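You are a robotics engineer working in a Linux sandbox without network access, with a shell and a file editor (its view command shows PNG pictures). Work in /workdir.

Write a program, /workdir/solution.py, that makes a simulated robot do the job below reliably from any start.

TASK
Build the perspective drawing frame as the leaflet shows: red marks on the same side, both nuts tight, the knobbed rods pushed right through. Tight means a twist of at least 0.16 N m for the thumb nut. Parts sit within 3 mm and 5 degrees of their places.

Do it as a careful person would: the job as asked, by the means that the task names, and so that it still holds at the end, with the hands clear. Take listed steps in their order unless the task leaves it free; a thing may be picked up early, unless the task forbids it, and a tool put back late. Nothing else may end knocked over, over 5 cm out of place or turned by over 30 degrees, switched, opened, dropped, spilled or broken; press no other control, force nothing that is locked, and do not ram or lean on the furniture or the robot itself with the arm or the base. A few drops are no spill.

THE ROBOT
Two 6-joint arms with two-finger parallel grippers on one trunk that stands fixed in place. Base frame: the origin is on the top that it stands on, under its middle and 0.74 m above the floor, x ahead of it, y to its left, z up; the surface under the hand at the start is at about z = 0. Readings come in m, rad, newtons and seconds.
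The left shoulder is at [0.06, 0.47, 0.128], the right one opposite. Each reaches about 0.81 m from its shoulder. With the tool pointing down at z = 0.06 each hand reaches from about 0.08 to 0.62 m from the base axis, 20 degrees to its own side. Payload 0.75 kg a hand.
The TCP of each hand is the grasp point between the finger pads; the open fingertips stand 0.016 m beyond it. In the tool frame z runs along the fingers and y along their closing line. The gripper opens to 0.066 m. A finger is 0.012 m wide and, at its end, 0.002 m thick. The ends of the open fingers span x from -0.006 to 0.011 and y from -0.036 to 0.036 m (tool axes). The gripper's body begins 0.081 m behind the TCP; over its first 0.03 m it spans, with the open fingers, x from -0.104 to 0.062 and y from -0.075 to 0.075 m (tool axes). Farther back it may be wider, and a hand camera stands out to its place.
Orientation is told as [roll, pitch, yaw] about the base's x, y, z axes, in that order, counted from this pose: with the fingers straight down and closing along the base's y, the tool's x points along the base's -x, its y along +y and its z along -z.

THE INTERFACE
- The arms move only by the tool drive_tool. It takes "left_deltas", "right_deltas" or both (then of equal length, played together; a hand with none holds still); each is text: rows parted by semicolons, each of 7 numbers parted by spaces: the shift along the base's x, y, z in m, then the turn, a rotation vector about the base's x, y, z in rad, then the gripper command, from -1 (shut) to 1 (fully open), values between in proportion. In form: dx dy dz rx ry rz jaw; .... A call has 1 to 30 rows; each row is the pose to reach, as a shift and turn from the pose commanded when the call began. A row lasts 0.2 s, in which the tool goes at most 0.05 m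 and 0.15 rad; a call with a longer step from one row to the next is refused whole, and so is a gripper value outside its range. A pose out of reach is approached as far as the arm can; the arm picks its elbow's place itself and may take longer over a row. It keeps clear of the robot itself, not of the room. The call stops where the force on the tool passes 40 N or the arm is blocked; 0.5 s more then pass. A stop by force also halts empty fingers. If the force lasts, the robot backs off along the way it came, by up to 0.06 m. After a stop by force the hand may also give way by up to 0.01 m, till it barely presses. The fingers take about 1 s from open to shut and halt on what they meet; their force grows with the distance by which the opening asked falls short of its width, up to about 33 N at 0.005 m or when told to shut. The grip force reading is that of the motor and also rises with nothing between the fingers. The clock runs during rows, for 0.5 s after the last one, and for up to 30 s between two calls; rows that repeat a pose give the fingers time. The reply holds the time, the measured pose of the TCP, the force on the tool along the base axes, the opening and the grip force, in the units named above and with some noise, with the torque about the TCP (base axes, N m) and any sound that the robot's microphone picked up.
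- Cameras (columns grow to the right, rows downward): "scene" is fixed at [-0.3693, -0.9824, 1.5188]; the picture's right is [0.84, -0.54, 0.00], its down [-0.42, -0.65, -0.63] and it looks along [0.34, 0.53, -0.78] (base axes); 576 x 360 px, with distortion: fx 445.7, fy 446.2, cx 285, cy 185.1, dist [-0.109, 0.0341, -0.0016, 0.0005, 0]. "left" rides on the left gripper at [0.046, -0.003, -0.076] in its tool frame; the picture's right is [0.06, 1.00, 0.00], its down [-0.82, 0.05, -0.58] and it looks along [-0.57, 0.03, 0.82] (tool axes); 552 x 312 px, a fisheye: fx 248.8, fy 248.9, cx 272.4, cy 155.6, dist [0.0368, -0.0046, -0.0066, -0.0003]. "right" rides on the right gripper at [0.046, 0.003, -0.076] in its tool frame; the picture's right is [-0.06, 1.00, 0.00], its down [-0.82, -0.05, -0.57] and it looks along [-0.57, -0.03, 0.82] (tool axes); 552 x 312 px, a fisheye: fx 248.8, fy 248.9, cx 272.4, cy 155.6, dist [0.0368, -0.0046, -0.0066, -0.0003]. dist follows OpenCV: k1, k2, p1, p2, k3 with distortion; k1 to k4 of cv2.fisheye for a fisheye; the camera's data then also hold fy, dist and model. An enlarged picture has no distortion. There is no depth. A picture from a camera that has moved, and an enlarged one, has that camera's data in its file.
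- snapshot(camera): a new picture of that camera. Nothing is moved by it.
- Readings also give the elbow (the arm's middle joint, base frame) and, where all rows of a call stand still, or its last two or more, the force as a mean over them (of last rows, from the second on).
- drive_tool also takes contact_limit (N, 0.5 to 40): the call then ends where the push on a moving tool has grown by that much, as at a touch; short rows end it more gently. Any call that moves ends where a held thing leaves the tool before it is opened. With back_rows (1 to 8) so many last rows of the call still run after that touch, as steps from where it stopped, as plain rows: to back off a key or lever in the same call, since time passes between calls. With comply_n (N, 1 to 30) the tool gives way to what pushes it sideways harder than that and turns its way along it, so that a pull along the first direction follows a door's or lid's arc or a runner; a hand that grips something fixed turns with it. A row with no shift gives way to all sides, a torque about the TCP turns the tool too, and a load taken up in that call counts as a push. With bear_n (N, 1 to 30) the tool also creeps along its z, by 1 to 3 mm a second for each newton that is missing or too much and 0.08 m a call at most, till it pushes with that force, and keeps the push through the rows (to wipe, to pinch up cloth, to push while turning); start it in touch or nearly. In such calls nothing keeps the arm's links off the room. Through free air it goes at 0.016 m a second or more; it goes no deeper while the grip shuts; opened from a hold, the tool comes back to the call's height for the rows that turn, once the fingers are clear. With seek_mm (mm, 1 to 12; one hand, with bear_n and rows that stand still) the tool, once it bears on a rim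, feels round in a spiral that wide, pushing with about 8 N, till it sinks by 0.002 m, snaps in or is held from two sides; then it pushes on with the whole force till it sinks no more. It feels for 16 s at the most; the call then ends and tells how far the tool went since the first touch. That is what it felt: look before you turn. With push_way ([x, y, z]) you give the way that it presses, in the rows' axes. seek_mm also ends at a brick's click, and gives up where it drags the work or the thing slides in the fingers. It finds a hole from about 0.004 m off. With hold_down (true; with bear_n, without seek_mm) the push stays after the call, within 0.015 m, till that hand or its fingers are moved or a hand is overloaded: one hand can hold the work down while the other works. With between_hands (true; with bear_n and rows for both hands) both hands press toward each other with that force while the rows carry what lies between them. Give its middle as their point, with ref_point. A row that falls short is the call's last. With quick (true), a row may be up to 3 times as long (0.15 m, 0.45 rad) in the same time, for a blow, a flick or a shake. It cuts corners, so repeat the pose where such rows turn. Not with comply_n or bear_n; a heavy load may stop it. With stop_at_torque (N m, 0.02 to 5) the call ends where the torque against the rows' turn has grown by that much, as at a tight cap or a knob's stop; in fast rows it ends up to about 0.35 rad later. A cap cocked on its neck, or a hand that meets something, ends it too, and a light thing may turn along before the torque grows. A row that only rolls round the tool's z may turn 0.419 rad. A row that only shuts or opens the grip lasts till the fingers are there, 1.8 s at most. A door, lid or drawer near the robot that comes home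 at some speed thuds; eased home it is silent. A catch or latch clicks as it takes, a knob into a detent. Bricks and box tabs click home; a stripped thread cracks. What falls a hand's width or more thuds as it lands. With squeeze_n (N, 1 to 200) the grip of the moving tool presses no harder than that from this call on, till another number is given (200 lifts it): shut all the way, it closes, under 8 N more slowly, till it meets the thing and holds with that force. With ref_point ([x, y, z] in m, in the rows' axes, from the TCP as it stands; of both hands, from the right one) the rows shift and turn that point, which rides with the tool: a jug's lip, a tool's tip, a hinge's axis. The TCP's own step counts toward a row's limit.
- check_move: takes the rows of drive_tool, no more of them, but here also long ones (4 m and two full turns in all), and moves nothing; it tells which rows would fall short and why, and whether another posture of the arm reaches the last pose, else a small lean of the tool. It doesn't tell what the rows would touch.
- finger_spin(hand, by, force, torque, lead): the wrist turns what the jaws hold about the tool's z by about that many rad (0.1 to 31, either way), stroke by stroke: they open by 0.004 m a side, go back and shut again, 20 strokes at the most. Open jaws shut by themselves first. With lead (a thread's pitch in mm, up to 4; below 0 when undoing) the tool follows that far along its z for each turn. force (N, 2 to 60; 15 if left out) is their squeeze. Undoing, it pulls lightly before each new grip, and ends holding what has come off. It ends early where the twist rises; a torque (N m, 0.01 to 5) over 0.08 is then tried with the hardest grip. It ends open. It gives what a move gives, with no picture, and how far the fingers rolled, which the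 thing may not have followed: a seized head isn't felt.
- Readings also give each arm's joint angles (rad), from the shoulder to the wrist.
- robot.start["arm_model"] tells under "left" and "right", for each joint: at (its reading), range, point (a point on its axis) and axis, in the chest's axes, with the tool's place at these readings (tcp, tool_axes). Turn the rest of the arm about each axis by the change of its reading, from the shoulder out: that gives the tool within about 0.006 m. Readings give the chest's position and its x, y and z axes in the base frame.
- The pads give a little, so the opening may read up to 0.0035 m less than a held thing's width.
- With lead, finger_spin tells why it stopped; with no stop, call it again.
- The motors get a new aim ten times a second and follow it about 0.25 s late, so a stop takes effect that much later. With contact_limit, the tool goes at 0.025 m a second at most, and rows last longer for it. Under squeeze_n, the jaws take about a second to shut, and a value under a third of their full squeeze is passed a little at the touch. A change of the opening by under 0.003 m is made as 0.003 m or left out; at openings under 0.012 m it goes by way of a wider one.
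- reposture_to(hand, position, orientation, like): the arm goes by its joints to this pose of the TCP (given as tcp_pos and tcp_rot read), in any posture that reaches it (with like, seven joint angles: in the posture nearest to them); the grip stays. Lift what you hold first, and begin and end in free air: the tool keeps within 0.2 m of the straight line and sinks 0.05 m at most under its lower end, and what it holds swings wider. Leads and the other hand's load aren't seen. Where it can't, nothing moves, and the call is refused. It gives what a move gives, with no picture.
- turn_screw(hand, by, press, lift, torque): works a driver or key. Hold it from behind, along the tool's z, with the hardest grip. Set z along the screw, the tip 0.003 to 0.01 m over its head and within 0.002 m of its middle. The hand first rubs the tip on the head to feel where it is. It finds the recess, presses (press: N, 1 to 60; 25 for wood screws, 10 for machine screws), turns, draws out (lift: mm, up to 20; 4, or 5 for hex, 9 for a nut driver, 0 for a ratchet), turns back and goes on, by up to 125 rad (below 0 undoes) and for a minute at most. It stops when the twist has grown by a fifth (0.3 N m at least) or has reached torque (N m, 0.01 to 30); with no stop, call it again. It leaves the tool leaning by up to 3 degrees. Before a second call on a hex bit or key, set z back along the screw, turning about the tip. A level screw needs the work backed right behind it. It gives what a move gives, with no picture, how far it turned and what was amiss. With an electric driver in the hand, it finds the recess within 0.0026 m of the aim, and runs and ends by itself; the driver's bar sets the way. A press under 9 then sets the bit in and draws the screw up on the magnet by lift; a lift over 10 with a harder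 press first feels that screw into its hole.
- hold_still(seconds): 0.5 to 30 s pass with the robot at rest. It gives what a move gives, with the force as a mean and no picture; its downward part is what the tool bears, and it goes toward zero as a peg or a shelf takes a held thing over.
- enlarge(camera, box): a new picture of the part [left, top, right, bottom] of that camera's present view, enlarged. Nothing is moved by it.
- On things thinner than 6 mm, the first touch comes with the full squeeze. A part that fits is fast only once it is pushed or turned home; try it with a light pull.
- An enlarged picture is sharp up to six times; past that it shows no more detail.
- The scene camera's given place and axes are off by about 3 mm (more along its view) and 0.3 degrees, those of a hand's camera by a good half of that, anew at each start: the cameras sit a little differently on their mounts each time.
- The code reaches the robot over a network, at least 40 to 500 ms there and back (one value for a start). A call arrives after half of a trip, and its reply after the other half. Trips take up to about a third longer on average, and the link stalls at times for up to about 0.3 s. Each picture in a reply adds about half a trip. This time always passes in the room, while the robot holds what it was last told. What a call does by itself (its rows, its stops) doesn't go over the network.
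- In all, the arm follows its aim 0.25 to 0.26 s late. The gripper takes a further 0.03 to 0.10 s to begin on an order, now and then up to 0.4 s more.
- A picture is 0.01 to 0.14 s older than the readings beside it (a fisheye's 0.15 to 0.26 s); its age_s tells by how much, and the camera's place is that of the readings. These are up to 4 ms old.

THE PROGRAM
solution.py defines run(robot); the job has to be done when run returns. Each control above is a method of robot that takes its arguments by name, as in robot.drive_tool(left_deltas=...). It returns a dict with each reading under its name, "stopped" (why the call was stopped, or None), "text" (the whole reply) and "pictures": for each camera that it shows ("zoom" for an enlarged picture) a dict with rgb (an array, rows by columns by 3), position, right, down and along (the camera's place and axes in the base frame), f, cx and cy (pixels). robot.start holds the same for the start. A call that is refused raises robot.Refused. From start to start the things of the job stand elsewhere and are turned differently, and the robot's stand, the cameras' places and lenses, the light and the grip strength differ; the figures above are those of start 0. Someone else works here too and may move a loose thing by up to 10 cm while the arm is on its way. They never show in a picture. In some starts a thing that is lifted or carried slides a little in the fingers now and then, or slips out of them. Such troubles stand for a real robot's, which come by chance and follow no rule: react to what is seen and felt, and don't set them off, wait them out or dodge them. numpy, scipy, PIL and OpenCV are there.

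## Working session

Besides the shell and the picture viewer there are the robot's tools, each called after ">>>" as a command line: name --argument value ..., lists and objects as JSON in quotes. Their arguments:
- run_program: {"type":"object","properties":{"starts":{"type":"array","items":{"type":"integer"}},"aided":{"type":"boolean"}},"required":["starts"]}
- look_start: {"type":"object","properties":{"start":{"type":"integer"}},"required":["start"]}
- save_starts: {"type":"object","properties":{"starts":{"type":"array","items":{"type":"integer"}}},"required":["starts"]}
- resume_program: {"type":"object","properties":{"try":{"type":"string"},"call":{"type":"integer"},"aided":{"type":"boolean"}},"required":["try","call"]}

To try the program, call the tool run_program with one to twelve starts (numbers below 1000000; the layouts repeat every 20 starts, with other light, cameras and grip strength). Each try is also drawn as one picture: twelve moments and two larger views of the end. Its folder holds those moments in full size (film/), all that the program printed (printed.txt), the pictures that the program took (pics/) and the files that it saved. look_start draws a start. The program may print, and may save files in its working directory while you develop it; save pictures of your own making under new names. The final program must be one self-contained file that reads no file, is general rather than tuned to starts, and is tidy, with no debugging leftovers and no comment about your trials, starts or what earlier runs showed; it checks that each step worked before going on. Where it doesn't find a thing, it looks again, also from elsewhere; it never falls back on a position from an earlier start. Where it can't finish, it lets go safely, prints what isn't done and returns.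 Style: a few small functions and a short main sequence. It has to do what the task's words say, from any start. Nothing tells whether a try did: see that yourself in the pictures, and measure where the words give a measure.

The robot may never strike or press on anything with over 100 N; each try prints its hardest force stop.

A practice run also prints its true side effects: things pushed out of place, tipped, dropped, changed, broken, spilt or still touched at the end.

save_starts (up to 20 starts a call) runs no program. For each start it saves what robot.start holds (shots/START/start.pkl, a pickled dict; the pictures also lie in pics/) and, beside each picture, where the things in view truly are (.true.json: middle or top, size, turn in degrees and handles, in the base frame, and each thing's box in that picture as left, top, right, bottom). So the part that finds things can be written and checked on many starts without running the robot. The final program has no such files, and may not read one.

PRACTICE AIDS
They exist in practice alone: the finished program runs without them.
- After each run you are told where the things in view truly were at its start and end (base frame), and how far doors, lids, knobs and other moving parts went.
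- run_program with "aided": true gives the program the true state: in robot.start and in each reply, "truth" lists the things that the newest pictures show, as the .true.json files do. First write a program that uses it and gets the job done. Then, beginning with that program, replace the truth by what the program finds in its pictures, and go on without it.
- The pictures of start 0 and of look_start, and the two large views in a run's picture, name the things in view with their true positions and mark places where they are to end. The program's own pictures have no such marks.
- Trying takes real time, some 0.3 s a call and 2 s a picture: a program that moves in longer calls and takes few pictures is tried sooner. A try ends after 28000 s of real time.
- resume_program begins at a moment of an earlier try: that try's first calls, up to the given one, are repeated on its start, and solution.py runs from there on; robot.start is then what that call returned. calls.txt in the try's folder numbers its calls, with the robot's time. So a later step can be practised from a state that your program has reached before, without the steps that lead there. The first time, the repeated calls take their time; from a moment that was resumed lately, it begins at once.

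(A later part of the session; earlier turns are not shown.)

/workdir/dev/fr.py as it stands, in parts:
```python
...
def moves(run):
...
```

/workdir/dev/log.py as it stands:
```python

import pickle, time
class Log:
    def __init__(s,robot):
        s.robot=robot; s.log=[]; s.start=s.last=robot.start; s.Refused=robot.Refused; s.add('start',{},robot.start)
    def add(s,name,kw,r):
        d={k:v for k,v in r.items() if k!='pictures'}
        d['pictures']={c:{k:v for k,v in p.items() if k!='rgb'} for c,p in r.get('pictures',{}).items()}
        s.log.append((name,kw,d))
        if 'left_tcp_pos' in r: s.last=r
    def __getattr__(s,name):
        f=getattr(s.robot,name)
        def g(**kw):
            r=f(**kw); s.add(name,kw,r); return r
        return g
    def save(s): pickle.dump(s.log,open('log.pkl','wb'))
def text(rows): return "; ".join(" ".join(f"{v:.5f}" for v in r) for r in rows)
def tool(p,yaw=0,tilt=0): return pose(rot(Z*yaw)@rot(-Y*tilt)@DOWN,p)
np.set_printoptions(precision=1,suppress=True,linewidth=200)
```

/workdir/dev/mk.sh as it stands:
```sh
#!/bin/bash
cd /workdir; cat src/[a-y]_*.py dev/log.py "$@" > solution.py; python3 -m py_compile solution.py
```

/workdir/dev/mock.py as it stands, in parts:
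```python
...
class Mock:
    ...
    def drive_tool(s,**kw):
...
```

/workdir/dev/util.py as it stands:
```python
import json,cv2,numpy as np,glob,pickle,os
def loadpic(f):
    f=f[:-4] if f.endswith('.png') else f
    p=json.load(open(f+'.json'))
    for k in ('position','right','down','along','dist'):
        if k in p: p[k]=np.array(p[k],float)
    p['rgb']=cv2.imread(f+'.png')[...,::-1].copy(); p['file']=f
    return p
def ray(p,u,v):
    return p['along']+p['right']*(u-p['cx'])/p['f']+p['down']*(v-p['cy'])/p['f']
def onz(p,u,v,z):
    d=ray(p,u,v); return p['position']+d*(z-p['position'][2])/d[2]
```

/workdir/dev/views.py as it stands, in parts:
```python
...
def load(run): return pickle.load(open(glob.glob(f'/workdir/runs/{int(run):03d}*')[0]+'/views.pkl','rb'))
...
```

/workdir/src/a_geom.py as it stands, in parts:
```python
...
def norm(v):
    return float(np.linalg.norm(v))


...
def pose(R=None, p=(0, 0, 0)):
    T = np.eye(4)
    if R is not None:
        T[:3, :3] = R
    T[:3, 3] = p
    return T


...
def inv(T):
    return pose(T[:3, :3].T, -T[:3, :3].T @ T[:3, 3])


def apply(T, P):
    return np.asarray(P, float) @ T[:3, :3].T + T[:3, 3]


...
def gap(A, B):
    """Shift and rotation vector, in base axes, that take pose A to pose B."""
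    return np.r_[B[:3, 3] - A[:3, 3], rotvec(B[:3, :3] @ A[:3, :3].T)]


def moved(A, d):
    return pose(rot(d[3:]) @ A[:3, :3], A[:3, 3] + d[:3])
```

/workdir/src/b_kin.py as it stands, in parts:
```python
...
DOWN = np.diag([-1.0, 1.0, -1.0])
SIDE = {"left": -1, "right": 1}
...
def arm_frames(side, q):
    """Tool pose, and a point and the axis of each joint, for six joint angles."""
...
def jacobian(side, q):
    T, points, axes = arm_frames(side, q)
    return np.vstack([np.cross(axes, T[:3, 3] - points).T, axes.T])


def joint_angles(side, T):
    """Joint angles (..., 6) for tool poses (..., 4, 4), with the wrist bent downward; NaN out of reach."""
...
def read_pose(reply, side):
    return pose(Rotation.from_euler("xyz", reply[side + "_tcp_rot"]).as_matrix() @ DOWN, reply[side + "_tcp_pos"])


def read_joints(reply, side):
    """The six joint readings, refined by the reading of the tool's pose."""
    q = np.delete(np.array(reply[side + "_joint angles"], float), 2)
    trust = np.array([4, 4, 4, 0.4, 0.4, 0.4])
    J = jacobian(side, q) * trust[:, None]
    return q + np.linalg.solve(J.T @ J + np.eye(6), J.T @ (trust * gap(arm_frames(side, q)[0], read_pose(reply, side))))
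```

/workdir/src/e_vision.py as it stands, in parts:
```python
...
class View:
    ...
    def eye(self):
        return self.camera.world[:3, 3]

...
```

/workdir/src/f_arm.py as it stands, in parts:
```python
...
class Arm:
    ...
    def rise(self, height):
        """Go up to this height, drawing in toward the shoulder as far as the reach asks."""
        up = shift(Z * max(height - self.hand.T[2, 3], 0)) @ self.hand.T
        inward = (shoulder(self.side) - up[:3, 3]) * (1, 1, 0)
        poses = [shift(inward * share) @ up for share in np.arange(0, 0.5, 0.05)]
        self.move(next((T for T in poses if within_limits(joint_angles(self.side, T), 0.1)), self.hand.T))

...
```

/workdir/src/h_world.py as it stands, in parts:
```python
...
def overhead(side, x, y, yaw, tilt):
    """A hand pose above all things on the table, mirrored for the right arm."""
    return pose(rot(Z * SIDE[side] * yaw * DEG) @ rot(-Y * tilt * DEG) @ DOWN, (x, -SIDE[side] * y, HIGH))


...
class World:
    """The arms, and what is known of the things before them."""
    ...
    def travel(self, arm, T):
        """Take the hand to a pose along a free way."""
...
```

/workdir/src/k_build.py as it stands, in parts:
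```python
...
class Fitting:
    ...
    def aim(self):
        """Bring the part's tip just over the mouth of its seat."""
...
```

```bash
cd /workdir/dev; cat > fr3.py <<'E'
from fr import *
# Cartesian increments of (reading - command), with a load-dependent band taken off
rows=[]
for r,run in enumerate(sys.argv[1:]):
    last={}; way={s:np.zeros(6) for s in SIDE}
    for k,s,c,q0,q1,d in moves(glob.glob(f'/workdir/runs/{run}*')[0]):
        T,P,A=arm_frames(s,q1); load=(np.cross(apply(T,-0.1*Z)-P,-Z)*A).sum(1)
        band=np.array([1+14*abs(load[1]),2.8+17*abs(load[1]),6,0.5,1.5,3])*1e-3
        w=np.array([np.sign(dc[np.flatnonzero(np.abs(dc)>3e-4)[-1]]) if (np.abs(dc)>3e-4).any() else 0 for dc in np.diff(c,axis=0).T])
        e=gap(arm_frames(s,c[-1]-w*band)[0],T); dl=gap(arm_frames(s,c[0])[0],arm_frames(s,c[-1])[0])
        if s in last and k-last[s][0]<=2: rows.append((r,k,norm(dl[:3])*1e3,norm(dl[3:])*1e3,len(c)-1,*((e-last[s][1])*1e3)))
        last[s]=(k,e)
R=np.array(rows); R=R[R[:,2]<45]
for lo,hi in ((0,3),(3,6),(6,10),(10,20),(20,45)):
    m=(R[:,2]>=lo)&(R[:,2]<hi); print(lo,hi,m.sum(),'rms',np.sqrt((R[m,5:]**2).mean(0)),'turn',R[m,3].mean().round(0),'rows',R[m,4].mean().round(1))
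m=(np.diff(R[:,1])<=2)&(np.diff(R[:,1])>0); print('lag1',[round(np.corrcoef(R[:-1][m,j],R[1:][m,j])[0,1],2) for j in range(5,11)])
E
OMP_NUM_THREADS=1 python3 fr3.py 014_start5 014_start11 014_start10
```

```text
0 3 30 rms [2.31 1.43 3.06 6.68 5.09 4.68] turn 7.0 rows 3.0
3 6 19 rms [2.47 1.37 4.34 9.68 9.12 4.68] turn 13.0 rows 3.0
6 10 11 rms [ 5.36  2.32  3.87  6.18  6.15 10.07] turn 19.0 rows 3.2
10 20 29 rms [2.86 1.5  2.57 6.1  3.69 5.43] turn 29.0 rows 4.2
20 45 34 rms [1.86 1.39 2.38 4.2  5.15 4.94] turn 32.0 rows 5.6
lag1 [np.float64(-0.53), np.float64(-0.36), np.float64(-0.17), np.float64(-0.23), np.float64(-0.34), np.float64(-0.38)]
```

```bash
cd /workdir; cat > dev/x1.py <<'E'

def run(robot):
    L=Log(robot); W=World(L); a=W.arms[0]; a.rise(0.29); W.travel(a,overhead('left',0.25,0.12,0,0))
    def series(name,rows,n,**o):
        out=[]
        for i in range(n+2):
            r=L.drive_tool(left_deltas=text([(*d,1) for d in rows]),**o); out.append(read_pose(r,'left'))
        d=np.array([gap(p,q) for p,q in zip(out[1:],out[2:])])*1e3
        print(name,'mean',d.mean(0),'sd',d.std(0),'lag1',np.round([np.corrcoef(d[:-1,j],d[1:,j])[0,1] for j in range(6)],1),r['stopped'])
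    v=np.array([-1.5,1.0,-1.5,0,0,0])*1e-3
    series('warm',[v*4],1); series('zero',[v*0],8); series('one row',[v],12); series('row x4',[v]*4,12)
    series('back',[-v*8],4); series('ramp4',[-v*k/4 for k in (1,2,3,4)],12); series('tiny',[-v*0.2],12)
    series('warm',[v*6],1); series('limit',[v],12,contact_limit=30); series('big',[v*3],10)
    L.save()
E
dev/mk.sh dev/x1.py
```

```text
(no output)
```

>>> run_program --starts '[5]' --aided true

```text
start 5: the program ran to its end; ended at 110 s after 106 calls; force stops 0; side effects: none; picture: runs/015_start5/film.png
truly, at the start (base frame, m): weighted base board middle [0.342, 0.003, 0.019], turned -91.0 degrees; drilled upright middle [0.354, 0.362, 0.09], turned -98.0 degrees; drilled upright middle [0.345, 0.297, 0.09], turned -98.0 degrees; plain grid rod middle [0.283, 0.375, 0.085], turned -98.0 degrees; plain grid rod middle [0.277, 0.33, 0.085], turned -98.0 degrees; plain grid rod middle [0.271, 0.286, 0.085], turned -98.0 degrees; sight post middle [0.212, 0.254, 0.031], turned 94.0 degrees; peep sight middle [0.266, 0.238, 0.043], turned -98.0 degrees; knobbed grid rod middle [0.325, -0.323, 0.02], turned 171.0 degrees; knobbed grid rod middle [0.374, -0.33, 0.02], turned 171.0 degrees; head rail middle [0.169, -0.274, 0.008], turned -75.0 degrees; thumb nut middle [0.372, -0.174, 0.009], turned 70.0 degrees; thumb nut middle [0.456, -0.153, 0.009], turned 141.0 degrees; drilled stand middle [0.31, 0.297, 0.015], turned -98.0 degrees; notched rest middle [0.35, -0.323, 0.012], turned -98.0 degrees; leaflet middle [0.656, 0.005, 0.133], turned -90.0 degrees
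truly, at the end (base frame, m): weighted base board middle [0.342, 0.003, 0.019], turned -91.0 degrees; drilled upright middle [0.354, 0.362, 0.09], turned -98.0 degrees; drilled upright middle [0.345, 0.297, 0.09], turned -98.0 degrees; plain grid rod middle [0.283, 0.375, 0.085], turned -98.0 degrees; plain grid rod middle [0.277, 0.33, 0.085], turned -98.0 degrees; plain grid rod middle [0.271, 0.286, 0.085], turned -98.0 degrees; sight post middle [0.212, 0.254, 0.031], turned 94.0 degrees; peep sight middle [0.266, 0.238, 0.043], turned -98.0 degrees; knobbed grid rod middle [0.325, -0.323, 0.02], turned 171.0 degrees; knobbed grid rod middle [0.374, -0.33, 0.02], turned 171.0 degrees; head rail middle [0.169, -0.274, 0.008], turned -75.0 degrees; thumb nut middle [0.372, -0.174, 0.009], turned 70.0 degrees; thumb nut middle [0.456, -0.153, 0.009], turned 141.0 degrees; drilled stand middle [0.31, 0.297, 0.015], turned -98.0 degrees; notched rest middle [0.35, -0.323, 0.012], turned -98.0 degrees; leaflet middle [0.656, 0.005, 0.133], turned -90.0 degrees
  avg = a.mean(axis, **keepdims_kw)
  ret = um.true_divide(
  c = cov(x, y, rowvar, dtype=dtype)
  c *= np.true_divide(1, fact)
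  c *= np.true_divide(1, fact)
warm mean [-5.6  4.7 -6.  -2.   0.  -0. ] sd [0. 0. 0. 0. 0. 0.] lag1 [nan nan nan nan nan nan] None
  c /= stddev[:, None]
zero mean [-0.1  0.1  0.   0.   0.   0. ] sd [0.1 0.  0.  0.  0.  0. ] lag1 [-0.  -0.7  0.3  nan  nan  nan] None
one row mean [-1.5  1.  -1.3 -0.2 -0.  -0. ] sd [0.6 0.3 0.5 1.  0.  0.8] lag1 [-0.5 -0.4 -0.2 -0.8 -0.7  0. ] None
row x4 mean [-1.6  1.  -1.5 -0.1 -0.2 -0. ] sd [0.4 0.5 0.3 0.3 0.6 0.8] lag1 [-0.3 -0.3 -0.1  0.1 -0.1  0. ] None
back mean [12.2 -8.3 11.7  0.5  0.5  0. ] sd [1.3 0.4 0.4 0.9 0.9 2. ] lag1 [-0.5 -0.8 -0.8  0.5  0.5 -0.5] None
ramp4 mean [ 1.5 -1.1  1.5  0.2  0.2  0.2] sd [0.6 0.5 0.4 1.7 0.6 0.5] lag1 [-0.5 -0.2 -0.4 -0.6 -0.1 -0.1] None
tiny mean [ 0.3 -0.2  0.2  0.   0.   0. ] sd [0.3 0.4 0.4 1.2 0.  0. ] lag1 [-0.  -0.5 -0.3 -0.2 -0.2 -0.2] None
warm mean [-9.9  6.2 -7.9  0.  -1.  -2. ] sd [0. 0. 0. 0. 0. 0.] lag1 [nan nan nan nan nan nan] None
limit mean [-1.6  1.1 -1.3 -0.1 -0.1 -0.2] sd [0.6 0.5 0.2 0.3 0.3 1. ] lag1 [-0.4 -0.3 -0.4 -0.1 -0.1 -0. ] None
big mean [-4.7  3.1 -4.3 -0.2 -0.4 -0. ] sd [0.5 0.4 0.3 1.1 0.8 1.5] lag1 [-0.7 -0.6 -0.1 -0.6 -0.3 -0.4] None
```

```bash
cd /workdir; cat > dev/x1.py <<'E'

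def run(robot):
    L=Log(robot); W=World(L); a=W.arms[0]; a.rise(0.29); W.travel(a,overhead('left',0.25,0.12,0,0))
    def series(name,seq,**o):
        P=read_pose(L.last,'left'); C=P; out=[]
        for rows in seq:
            r=L.drive_tool(left_deltas=text([(*d,1) for d in rows]),**o); C=moved(C,rows[-1]); out.append(gap(C,read_pose(r,'left'))*1e3)
        print(name); print(np.array(out).T)
    series('warm',[[np.array([-6,4,-6,0,0,0])*1e-3]])
    w=np.array([0,0,0,2,2,2])*1e-3
    series('rot2',[[w]]*10); series('rot-6',[[-3*w]]*8)
    v=np.array([3,-3,6,0,0,0])*1e-3
    series('updown',[[v*2],[-v*2]]*5)
    series('mixed',[[(v+2*w)*2],[-(v+2*w)*2]]*5)
    series('mixed3',[[(v+2*w)*1.5,(v+2*w)*2,(v+2*w)*2],[-(v+2*w)*1.5,-(v+2*w)*2,-(v+2*w)*2]]*5)
    L.save()
E
dev/mk.sh dev/x1.py
```

```text
(no output)
```

>>> run_program --starts '[5]' --aided true

```text
start 5: the program ran to its end; ended at 50 s after 51 calls; force stops 0; side effects: none; picture: runs/016_start5/film.png
truly, at the start (base frame, m): weighted base board middle [0.342, 0.003, 0.019], turned -91.0 degrees; drilled upright middle [0.354, 0.362, 0.09], turned -98.0 degrees; drilled upright middle [0.345, 0.297, 0.09], turned -98.0 degrees; plain grid rod middle [0.283, 0.375, 0.085], turned -98.0 degrees; plain grid rod middle [0.277, 0.33, 0.085], turned -98.0 degrees; plain grid rod middle [0.271, 0.286, 0.085], turned -98.0 degrees; sight post middle [0.212, 0.254, 0.031], turned 94.0 degrees; peep sight middle [0.266, 0.238, 0.043], turned -98.0 degrees; knobbed grid rod middle [0.325, -0.323, 0.02], turned 171.0 degrees; knobbed grid rod middle [0.374, -0.33, 0.02], turned 171.0 degrees; head rail middle [0.169, -0.274, 0.008], turned -75.0 degrees; thumb nut middle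 [0.372, -0.174, 0.009], turned 70.0 degrees; thumb nut middle [0.456, -0.153, 0.009], turned 141.0 degrees; drilled stand middle [0.31, 0.297, 0.015], turned -98.0 degrees; notched rest middle [0.35, -0.323, 0.012], turned -98.0 degrees; leaflet middle [0.656, 0.005, 0.133], turned -90.0 degrees
truly, at the end (base frame, m): weighted base board middle [0.342, 0.003, 0.019], turned -91.0 degrees; drilled upright middle [0.354, 0.362, 0.09], turned -98.0 degrees; drilled upright middle [0.345, 0.297, 0.09], turned -98.0 degrees; plain grid rod middle [0.283, 0.375, 0.085], turned -98.0 degrees; plain grid rod middle [0.277, 0.33, 0.085], turned -98.0 degrees; plain grid rod middle [0.271, 0.286, 0.085], turned -98.0 degrees; sight post middle [0.212, 0.254, 0.031], turned 94.0 degrees; peep sight middle [0.266, 0.238, 0.043], turned -98.0 degrees; knobbed grid rod middle [0.325, -0.323, 0.02], turned 171.0 degrees; knobbed grid rod middle [0.374, -0.33, 0.02], turned 171.0 degrees; head rail middle [0.169, -0.274, 0.008], turned -75.0 degrees; thumb nut middle [0.372, -0.174, 0.009], turned 70.0 degrees; thumb nut middle [0.456, -0.153, 0.009], turned 141.0 degrees; notched rest middle [0.35, -0.323, 0.012], turned -98.0 degrees; drilled stand middle [0.31, 0.297, 0.015], turned -98.0 degrees; leaflet middle [0.656, 0.005, 0.133], turned -90.0 degrees
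warm
[[ 0.3]
 [ 0.5]
 [ 0.6]
 [-3. ]
 [ 2. ]
 [ 2. ]]
rot2
[[ -0.3  -0.4  -1.3  -1.3  -1.6  -2.2  -2.4  -2.7  -2.7  -2.7]
 [  0.    0.2   2.1   2.1   1.7   2.7   3.2   3.1   3.1   3. ]
 [ -0.5  -0.3  -0.3  -0.2  -0.1   0.9   1.7   2.5   2.6   2.7]
 [ -2.   -4.    3.    1.   -3.   -2.1  -2.1  -4.   -6.   -8. ]
 [ -2.   -4.   -1.   -2.9  -5.   -3.9  -4.9  -7.9  -9.9 -11.9]
 [ -4.   -6.   -7.   -9.   -5.   -7.   -9.   -2.   -4.   -6. ]]
rot-6
[[ 0.   1.2  2.1  2.2  2.3  2.9  2.4  3. ]
 [-0.1 -2.3 -2.8 -3.3 -2.8 -2.8 -2.9 -3. ]
 [ 0.1 -0.6 -1.7 -2.9 -3.  -3.3 -2.8 -3. ]
 [ 6.   2.1  6.1  3.1 11.1  8.1  9.1 10.9]
 [ 6.   7.9  7.9 10.9 14.9 12.  14.  10.1]
 [ 6.   8.  12.   9.8 15.9 12.7  6.5 12.4]]
updown
[[ -4.4  -1.5  -5.3  -1.4  -5.4  -1.1  -5.7  -1.3  -5.5  -0.6]
 [  3.2  -0.2   2.3  -0.2   2.4  -0.9   2.   -1.2   1.9  -1.8]
 [  2.7   0.7   1.6   0.6   3.    0.7   2.4   1.    2.4   0.6]
 [ -5.    1.   -5.1   1.   -5.1  -1.   -8.   -3.   -8.   -2.9]
 [ -1.9  -0.   -2.9  -0.   -2.9   0.   -1.8   0.1  -1.8   2.1]
 [ -6.2  -9.   -7.2  -9.   -9.2  -9.   -9.3 -11.1  -9.3 -11.1]]
mixed
[[-5.   0.1 -5.1 -1.1 -6.  -0.7 -4.8 -0.5 -4.7  0.2]
 [ 3.6  0.2  4.1  0.8  4.8  1.3  4.   2.2  4.6  1.7]
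 [ 2.  -0.5  2.2  0.8  2.1  1.6  3.8  0.5  1.7  0.1]
 [-6.   2.9 -5.  -0.  -5.9  3.  -7.9  2.1 -7.9  3. ]
 [-8.1 -2.1 -8.1 -0.  -6.1 -0.1 -5.   1.9 -6.  -0.1]
 [-5.9  2.1 -5.9  2.  -5.9  2.1 -4.   4.1 -2.   5.1]]
mixed3
[[ -4.   -0.4  -4.4  -0.8  -5.    0.   -4.7  -0.1  -4.8  -0.1]
 [  2.9   0.3   2.4   0.3   3.    0.3   2.7  -0.6   3.2   0.2]
 [  2.2   0.1   2.7  -0.3   1.9   0.1   2.1  -0.6   2.4  -0.5]
 [ -9.   -5.   -9.   -5.  -10.   -2.1 -12.   -3.   -9.   -7.1]
 [ -8.    0.1 -10.   -1.9  -8.   -3.9  -6.9   0.1  -6.   -3.8]
 [ -7.    1.8  -6.    0.8  -8.1   0.9  -8.1   0.9  -7.    0.8]]
```

```bash
cd /workdir/dev; cat > /tmp/t.py <<'E'
import sys; sys.path.insert(0,'/workdir/dev')
from fr import *
np.set_printoptions(precision=0,suppress=True,linewidth=200,formatter={'float':lambda x:f'{x:5.0f}'})
for run,lo,hi in (('014_start5',28,80),('014_start11',103,123)):
  for k,s,c,q0,q1,d in moves(glob.glob(f'/workdir/runs/{run}*')[0]):
    if lo<=k<=hi and s=='left': print(k,len(c)-1,'dcmd',(c[-1]-c[0])*1e3,'dq',(q1-q0)*1e3,'cmd-q',(c[-1]-q1)*1e3)
E
python3 /tmp/t.py
```

```text
29 25 dcmd [  295  1025  -349   508  -939 -1574] dq [  294  1021  -323   509  -915 -1569] cmd-q [   14    -3     5   -13   -41     5]
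31 6 dcmd [   -9    38    59    39  -125   -74] dq [   -0    40    42    35  -118   -73] cmd-q [    5    -5    23    -9   -47     5]
33 4 dcmd [   -0    15    22    18   -36   -23] dq [    0    10    28    16   -42   -23] cmd-q [    5    -1    17    -7   -41     5]
34 3 dcmd [    0     2   -13     2     5     1] dq [   -1     5    -2     5     7    -3] cmd-q [    5    -4     6   -10   -43     9]
35 3 dcmd [   -0   -21    -0    -5    -4     5] dq [    0     1    -1    -5    -4     1] cmd-q [    5   -25     7   -10   -42    13]
36 3 dcmd [   -0    -0     3     5     3    -0] dq [    0    -0    -1    -2    -0     0] cmd-q [    5   -24    10    -4   -39    12]
37 5 dcmd [    0    50    27    26   -43   -45] dq [   -1    21    25    28   -42   -38] cmd-q [    6     5    13    -5   -40     6]
42 7 dcmd [   -4  -148   -97  -152   206   172] dq [    0  -144   -86  -161   192   188] cmd-q [   12   -12    -9   -43   -24    44]
44 24 dcmd [ -459  -681  -104  -412  1263  1070] dq [ -460  -686  -122  -438  1249  1093] cmd-q [   13    -7     9   -17    -9    21]
62 26 dcmd [ -221   541   109   306  -572 -2029] dq [ -208   542    89   297  -536 -2006] cmd-q [   -1    -8    29    -9   -45    -1]
64 4 dcmd [    9   -30    48    20   -80   -17] dq [    1   -15    46    14   -75   -17] cmd-q [    7   -23    32    -3   -50    -1]
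66 5 dcmd [   14    40    34     8   -61    -4] dq [    9    22    40     7   -64    -2] cmd-q [   12    -5    27    -2   -48    -3]
67 3 dcmd [    3    -5   -13     1    -1    -0] dq [    4    -0    -0     4    -2    -2] cmd-q [   11   -10    14    -5   -47    -0]
68 5 dcmd [   23    42    59    12   -87    -7] dq [   18    39    44    10   -85   -10] cmd-q [   15    -7    29    -3   -49     3]
69 3 dcmd [    2   -21    -2    -1    -1     9] dq [    6    -8     0     3    -0     5] cmd-q [   12   -20    26    -7   -50     7]
71 8 dcmd [   -2   -62   -90   -20   138    51] dq [    1   -54   -79   -18   136    38] cmd-q [    9   -24    11    -9   -44    16]
73 10 dcmd [  277   272  -276   -43   -63   284] dq [  277   277  -277   -42   -75   286] cmd-q [   11   -21    22   -22   -30    10]
75 4 dcmd [    1   -48   111   -21   -49   -15] dq [    1   -23    97   -23   -46    -8] cmd-q [   11   -46    36   -19   -33     3]
77 3 dcmd [   -3   -14    49     9   -40    -6] dq [    0   -13    52    11   -40   -11] cmd-q [    7   -47    34   -22   -33     7]
78 3 dcmd [   -6    -2    -3    -7     1    10] dq [   -3    -2     2     0    -0    -0] cmd-q [    4   -48    28   -29   -32    17]
79 3 dcmd [    8    -0    -8     0     0    -0] dq [    0    -7    -4    -7    -9     5] cmd-q [   12   -42    24   -22   -22    12]
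80 3 dcmd [    0    21     3     1     3    -2] dq [    1    -0     3    -0     5    -1] cmd-q [   11   -20    24   -21   -24    11]
103 9 dcmd [    1   -55  -143    -3   176    -0] dq [   -0   -40  -131     2   171    -0] cmd-q [   15   -26     4   -23   -19    15]
105 20 dcmd [ -132  -199   268   -38   -28   999] dq [ -125  -195   258   -44    -5  1004] cmd-q [  -23   -13    24    19   -28   -10]
107 5 dcmd [   32    25    67    -5   -56    45] dq [   21     9    71    -7   -58    45] cmd-q [  -12     3    20    21   -27   -11]
109 4 dcmd [  -24    -5    46    10   -53   -14] dq [  -11    -0    42    11   -48    -1] cmd-q [  -25    -2    23    20   -32   -24]
110 6 dcmd [  -19    21    74    -0   -93    -2] dq [  -11    19    73    -0   -90     0] cmd-q [  -33    -0    24    20   -35   -26]
111 3 dcmd [   -6   -24     1    -0    -3     0] dq [  -14   -15     6     1    -7     0] cmd-q [  -25    -9    18    18   -30   -26]
113 8 dcmd [    1   -37  -123     2   145   -10] dq [   -0   -35  -110    -0   138   -11] cmd-q [  -22   -12     5    21   -23   -23]
115 8 dcmd [  147   207  -127     7   125  -636] dq [  142   203  -124    17   126  -641] cmd-q [   12     2   -13   -12     5     0]
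117 4 dcmd [   19    22    -6   -15    23    23] dq [   20    23    -9   -14    23    16] cmd-q [   11     1   -10   -13     5     7]
119 4 dcmd [    6   -48    93   -12   -79     7] dq [    6   -20    77   -10   -70     4] cmd-q [   12   -27     6   -15    -4    10]
120 3 dcmd [    1    -5     2    -1     1     2] dq [    2    -5     3    -5    -2     3] cmd-q [   11   -27     5   -11    -1     9]
121 3 dcmd [   -3    -2    -0     6     1    -2] dq [    0    -3     2     7    -1     2] cmd-q [    8   -26     3   -12     1     6]
122 3 dcmd [   -1     0   -14    -5     2    -1] dq [    0    -1     0    -5     2     0] cmd-q [    7   -25   -11   -12     2     5]
```

```bash
cd /workdir/dev; cat > fr4.py <<'E'
from base import *
import pickle
def data(run):
    L=pickle.load(open(run+'/log.pkl','rb')); aim={s:pose(DOWN,L[0][2][s+'_tcp_pos']) for s in SIDE}; q={s:read_joints(L[0][2],s) for s in SIDE}; ok={s:True for s in SIDE}
    for s in SIDE: yield 0,s,joint_angles(s,aim[s]),q[s],np.zeros(6),np.ones(6,bool)
    for k,(n,kw,d) in enumerate(L[1:],1):
        if n=='finger_spin': ok[kw['hand']]=False
        if n!='drive_tool': continue
        s='left' if 'left_deltas' in kw else 'right'
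        rows=np.array([[float(x) for x in r.split()] for r in kw[s+'_deltas'].split(';')])
        c=np.array([joint_angles(s,aim[s])]+[joint_angles(s,moved(aim[s],r[:6])) for r in rows]); aim[s]=moved(aim[s],rows[-1,:6])
        if d['stopped']: ok[s]=False
        q1=read_joints(d,s); w=np.array([np.sign(dc[np.flatnonzero(np.abs(dc)>3e-4)[-1]]) if (np.abs(dc)>3e-4).any() else 0 for dc in np.diff(c,axis=0).T])
        if ok[s] and 5<len(rows)<30 and np.isfinite(c).all() and norm(rows[-1,:3])>0.035 and not (d[s+'_opening']>0.057 and d[s+'_opening']<0.062): yield k,s,c[-1],q1,w,np.abs(q1-q[s])>0.015
        q[s]=q1
for run in sys.argv[1:]:
  D=list(data(glob.glob(f'/workdir/runs/{run}*')[0]))
  for side in SIDE:
    A=[];y=[];J_=[]
    for k,s,c,q1,w,m in D:
        if s!=side: continue
        T,P,Ax=arm_frames(s,q1); load=(np.cross(apply(T,-0.1*Z)-P,-Z)*Ax).sum(1); Ji=np.linalg.inv(jacobian(s,q1))
        for j in np.flatnonzero(m):
            a=np.zeros(3+4+6+2); a[:3]=Ji[j,:3]
            if 1<=j<=4: a[2+j]=load[j]
            a[7+j]=-w[j]
            if j<2: a[13+j]=-w[j]*(abs(load[1])-0.35)
            A.append(a); y.append((q1[j]-c[j])*1e3); J_.append(j)
    A,y,J_=np.array(A),np.array(y),np.array(J_); x=np.linalg.solve(A.T@A+1e-4*np.eye(A.shape[1]),A.T@y); r=y-A@x
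    print(run,side[0],len(y)//6,'p0',x[:3].round(0),'sag/load',x[3:7].round(0),'band',x[7:13].round(1),x[13:].round(0),'res',np.array([r[J_==j].std() for j in range(6)]).round(1))
E
OMP_NUM_THREADS=1 python3 fr4.py 014_start5 014_start11 014_start10 013_start5 013_start10
```

```text
014_start5 l 15 p0 [0. 0. 8.] sag/load [46. 24. 96. 93.] band [4.7 8.1 6.  1.4 1.7 4.6] [11. 24.] res [2.2 3.  4.8 2.  3.  3. ]
014_start5 r 7 p0 [ 0. -2.  9.] sag/load [ 45.  11. 123.  35.] band [ 9.3  6.9  5.2 -1.1  0.8  2.7] [ 2. 59.] res [1.6 2.4 3.6 1.4 3.7 3.7]
014_start11 l 23 p0 [ 1. -0.  8.] sag/load [ 42.  35. 141. 195.] band [6.2 8.9 7.7 0.7 1.8 1.8] [-2. 38.] res [2.8 1.9 3.2 1.3 2.6 3.6]
014_start11 r 9 p0 [ 2. -1. 10.] sag/load [ 29.  43. 412.  40.] band [ 3.4  3.1  5.1 -1.3  1.7  0.7] [14.  4.] res [3.  4.2 6.5 2.3 6.  3.7]
014_start10 l 8 p0 [-1.  0.  7.] sag/load [ 42.  29. -53. 113.] band [2.8 9.7 9.7 2.3 0.9 4.7] [-1. 36.] res [1.7 1.6 2.3 1.7 1.2 3.3]
014_start10 r 7 p0 [-0.  1.  7.] sag/load [  41.   35. -108.    8.] band [3.5 7.6 8.4 3.2 2.  5.6] [-9. 21.] res [1.1 1.8 2.4 0.5 1.4 2.6]
013_start5 l 12 p0 [0. 1. 9.] sag/load [ 40.  29.  80. -60.] band [ 6.4  6.8  5.5 -0.4  1.5  4.7] [22. 17.] res [2.6 2.5 3.4 1.3 2.5 3.2]
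013_start5 r 11 p0 [ 0. -2.  9.] sag/load [ 43.  13. 146.   6.] band [ 7.8  6.5  6.3 -2.   1.3  5.3] [ 1. 36.] res [4.5 1.9 3.1 1.7 2.7 3.8]
013_start10 l 12 p0 [-1.  0.  7.] sag/load [ 42.  34. -86. 128.] band [ 4.1  9.9 10.2  1.9  1.8  4.9] [ 5. 35.] res [1.6 1.6 2.  1.8 1.9 2.8]
013_start10 r 13 p0 [-0.  1.  7.] sag/load [ 41.  33. -86.  32.] band [4.8 8.4 8.4 3.3 0.8 6.3] [-5. 30.] res [2.1 2.4 3.  2.  2.3 3. ]
```

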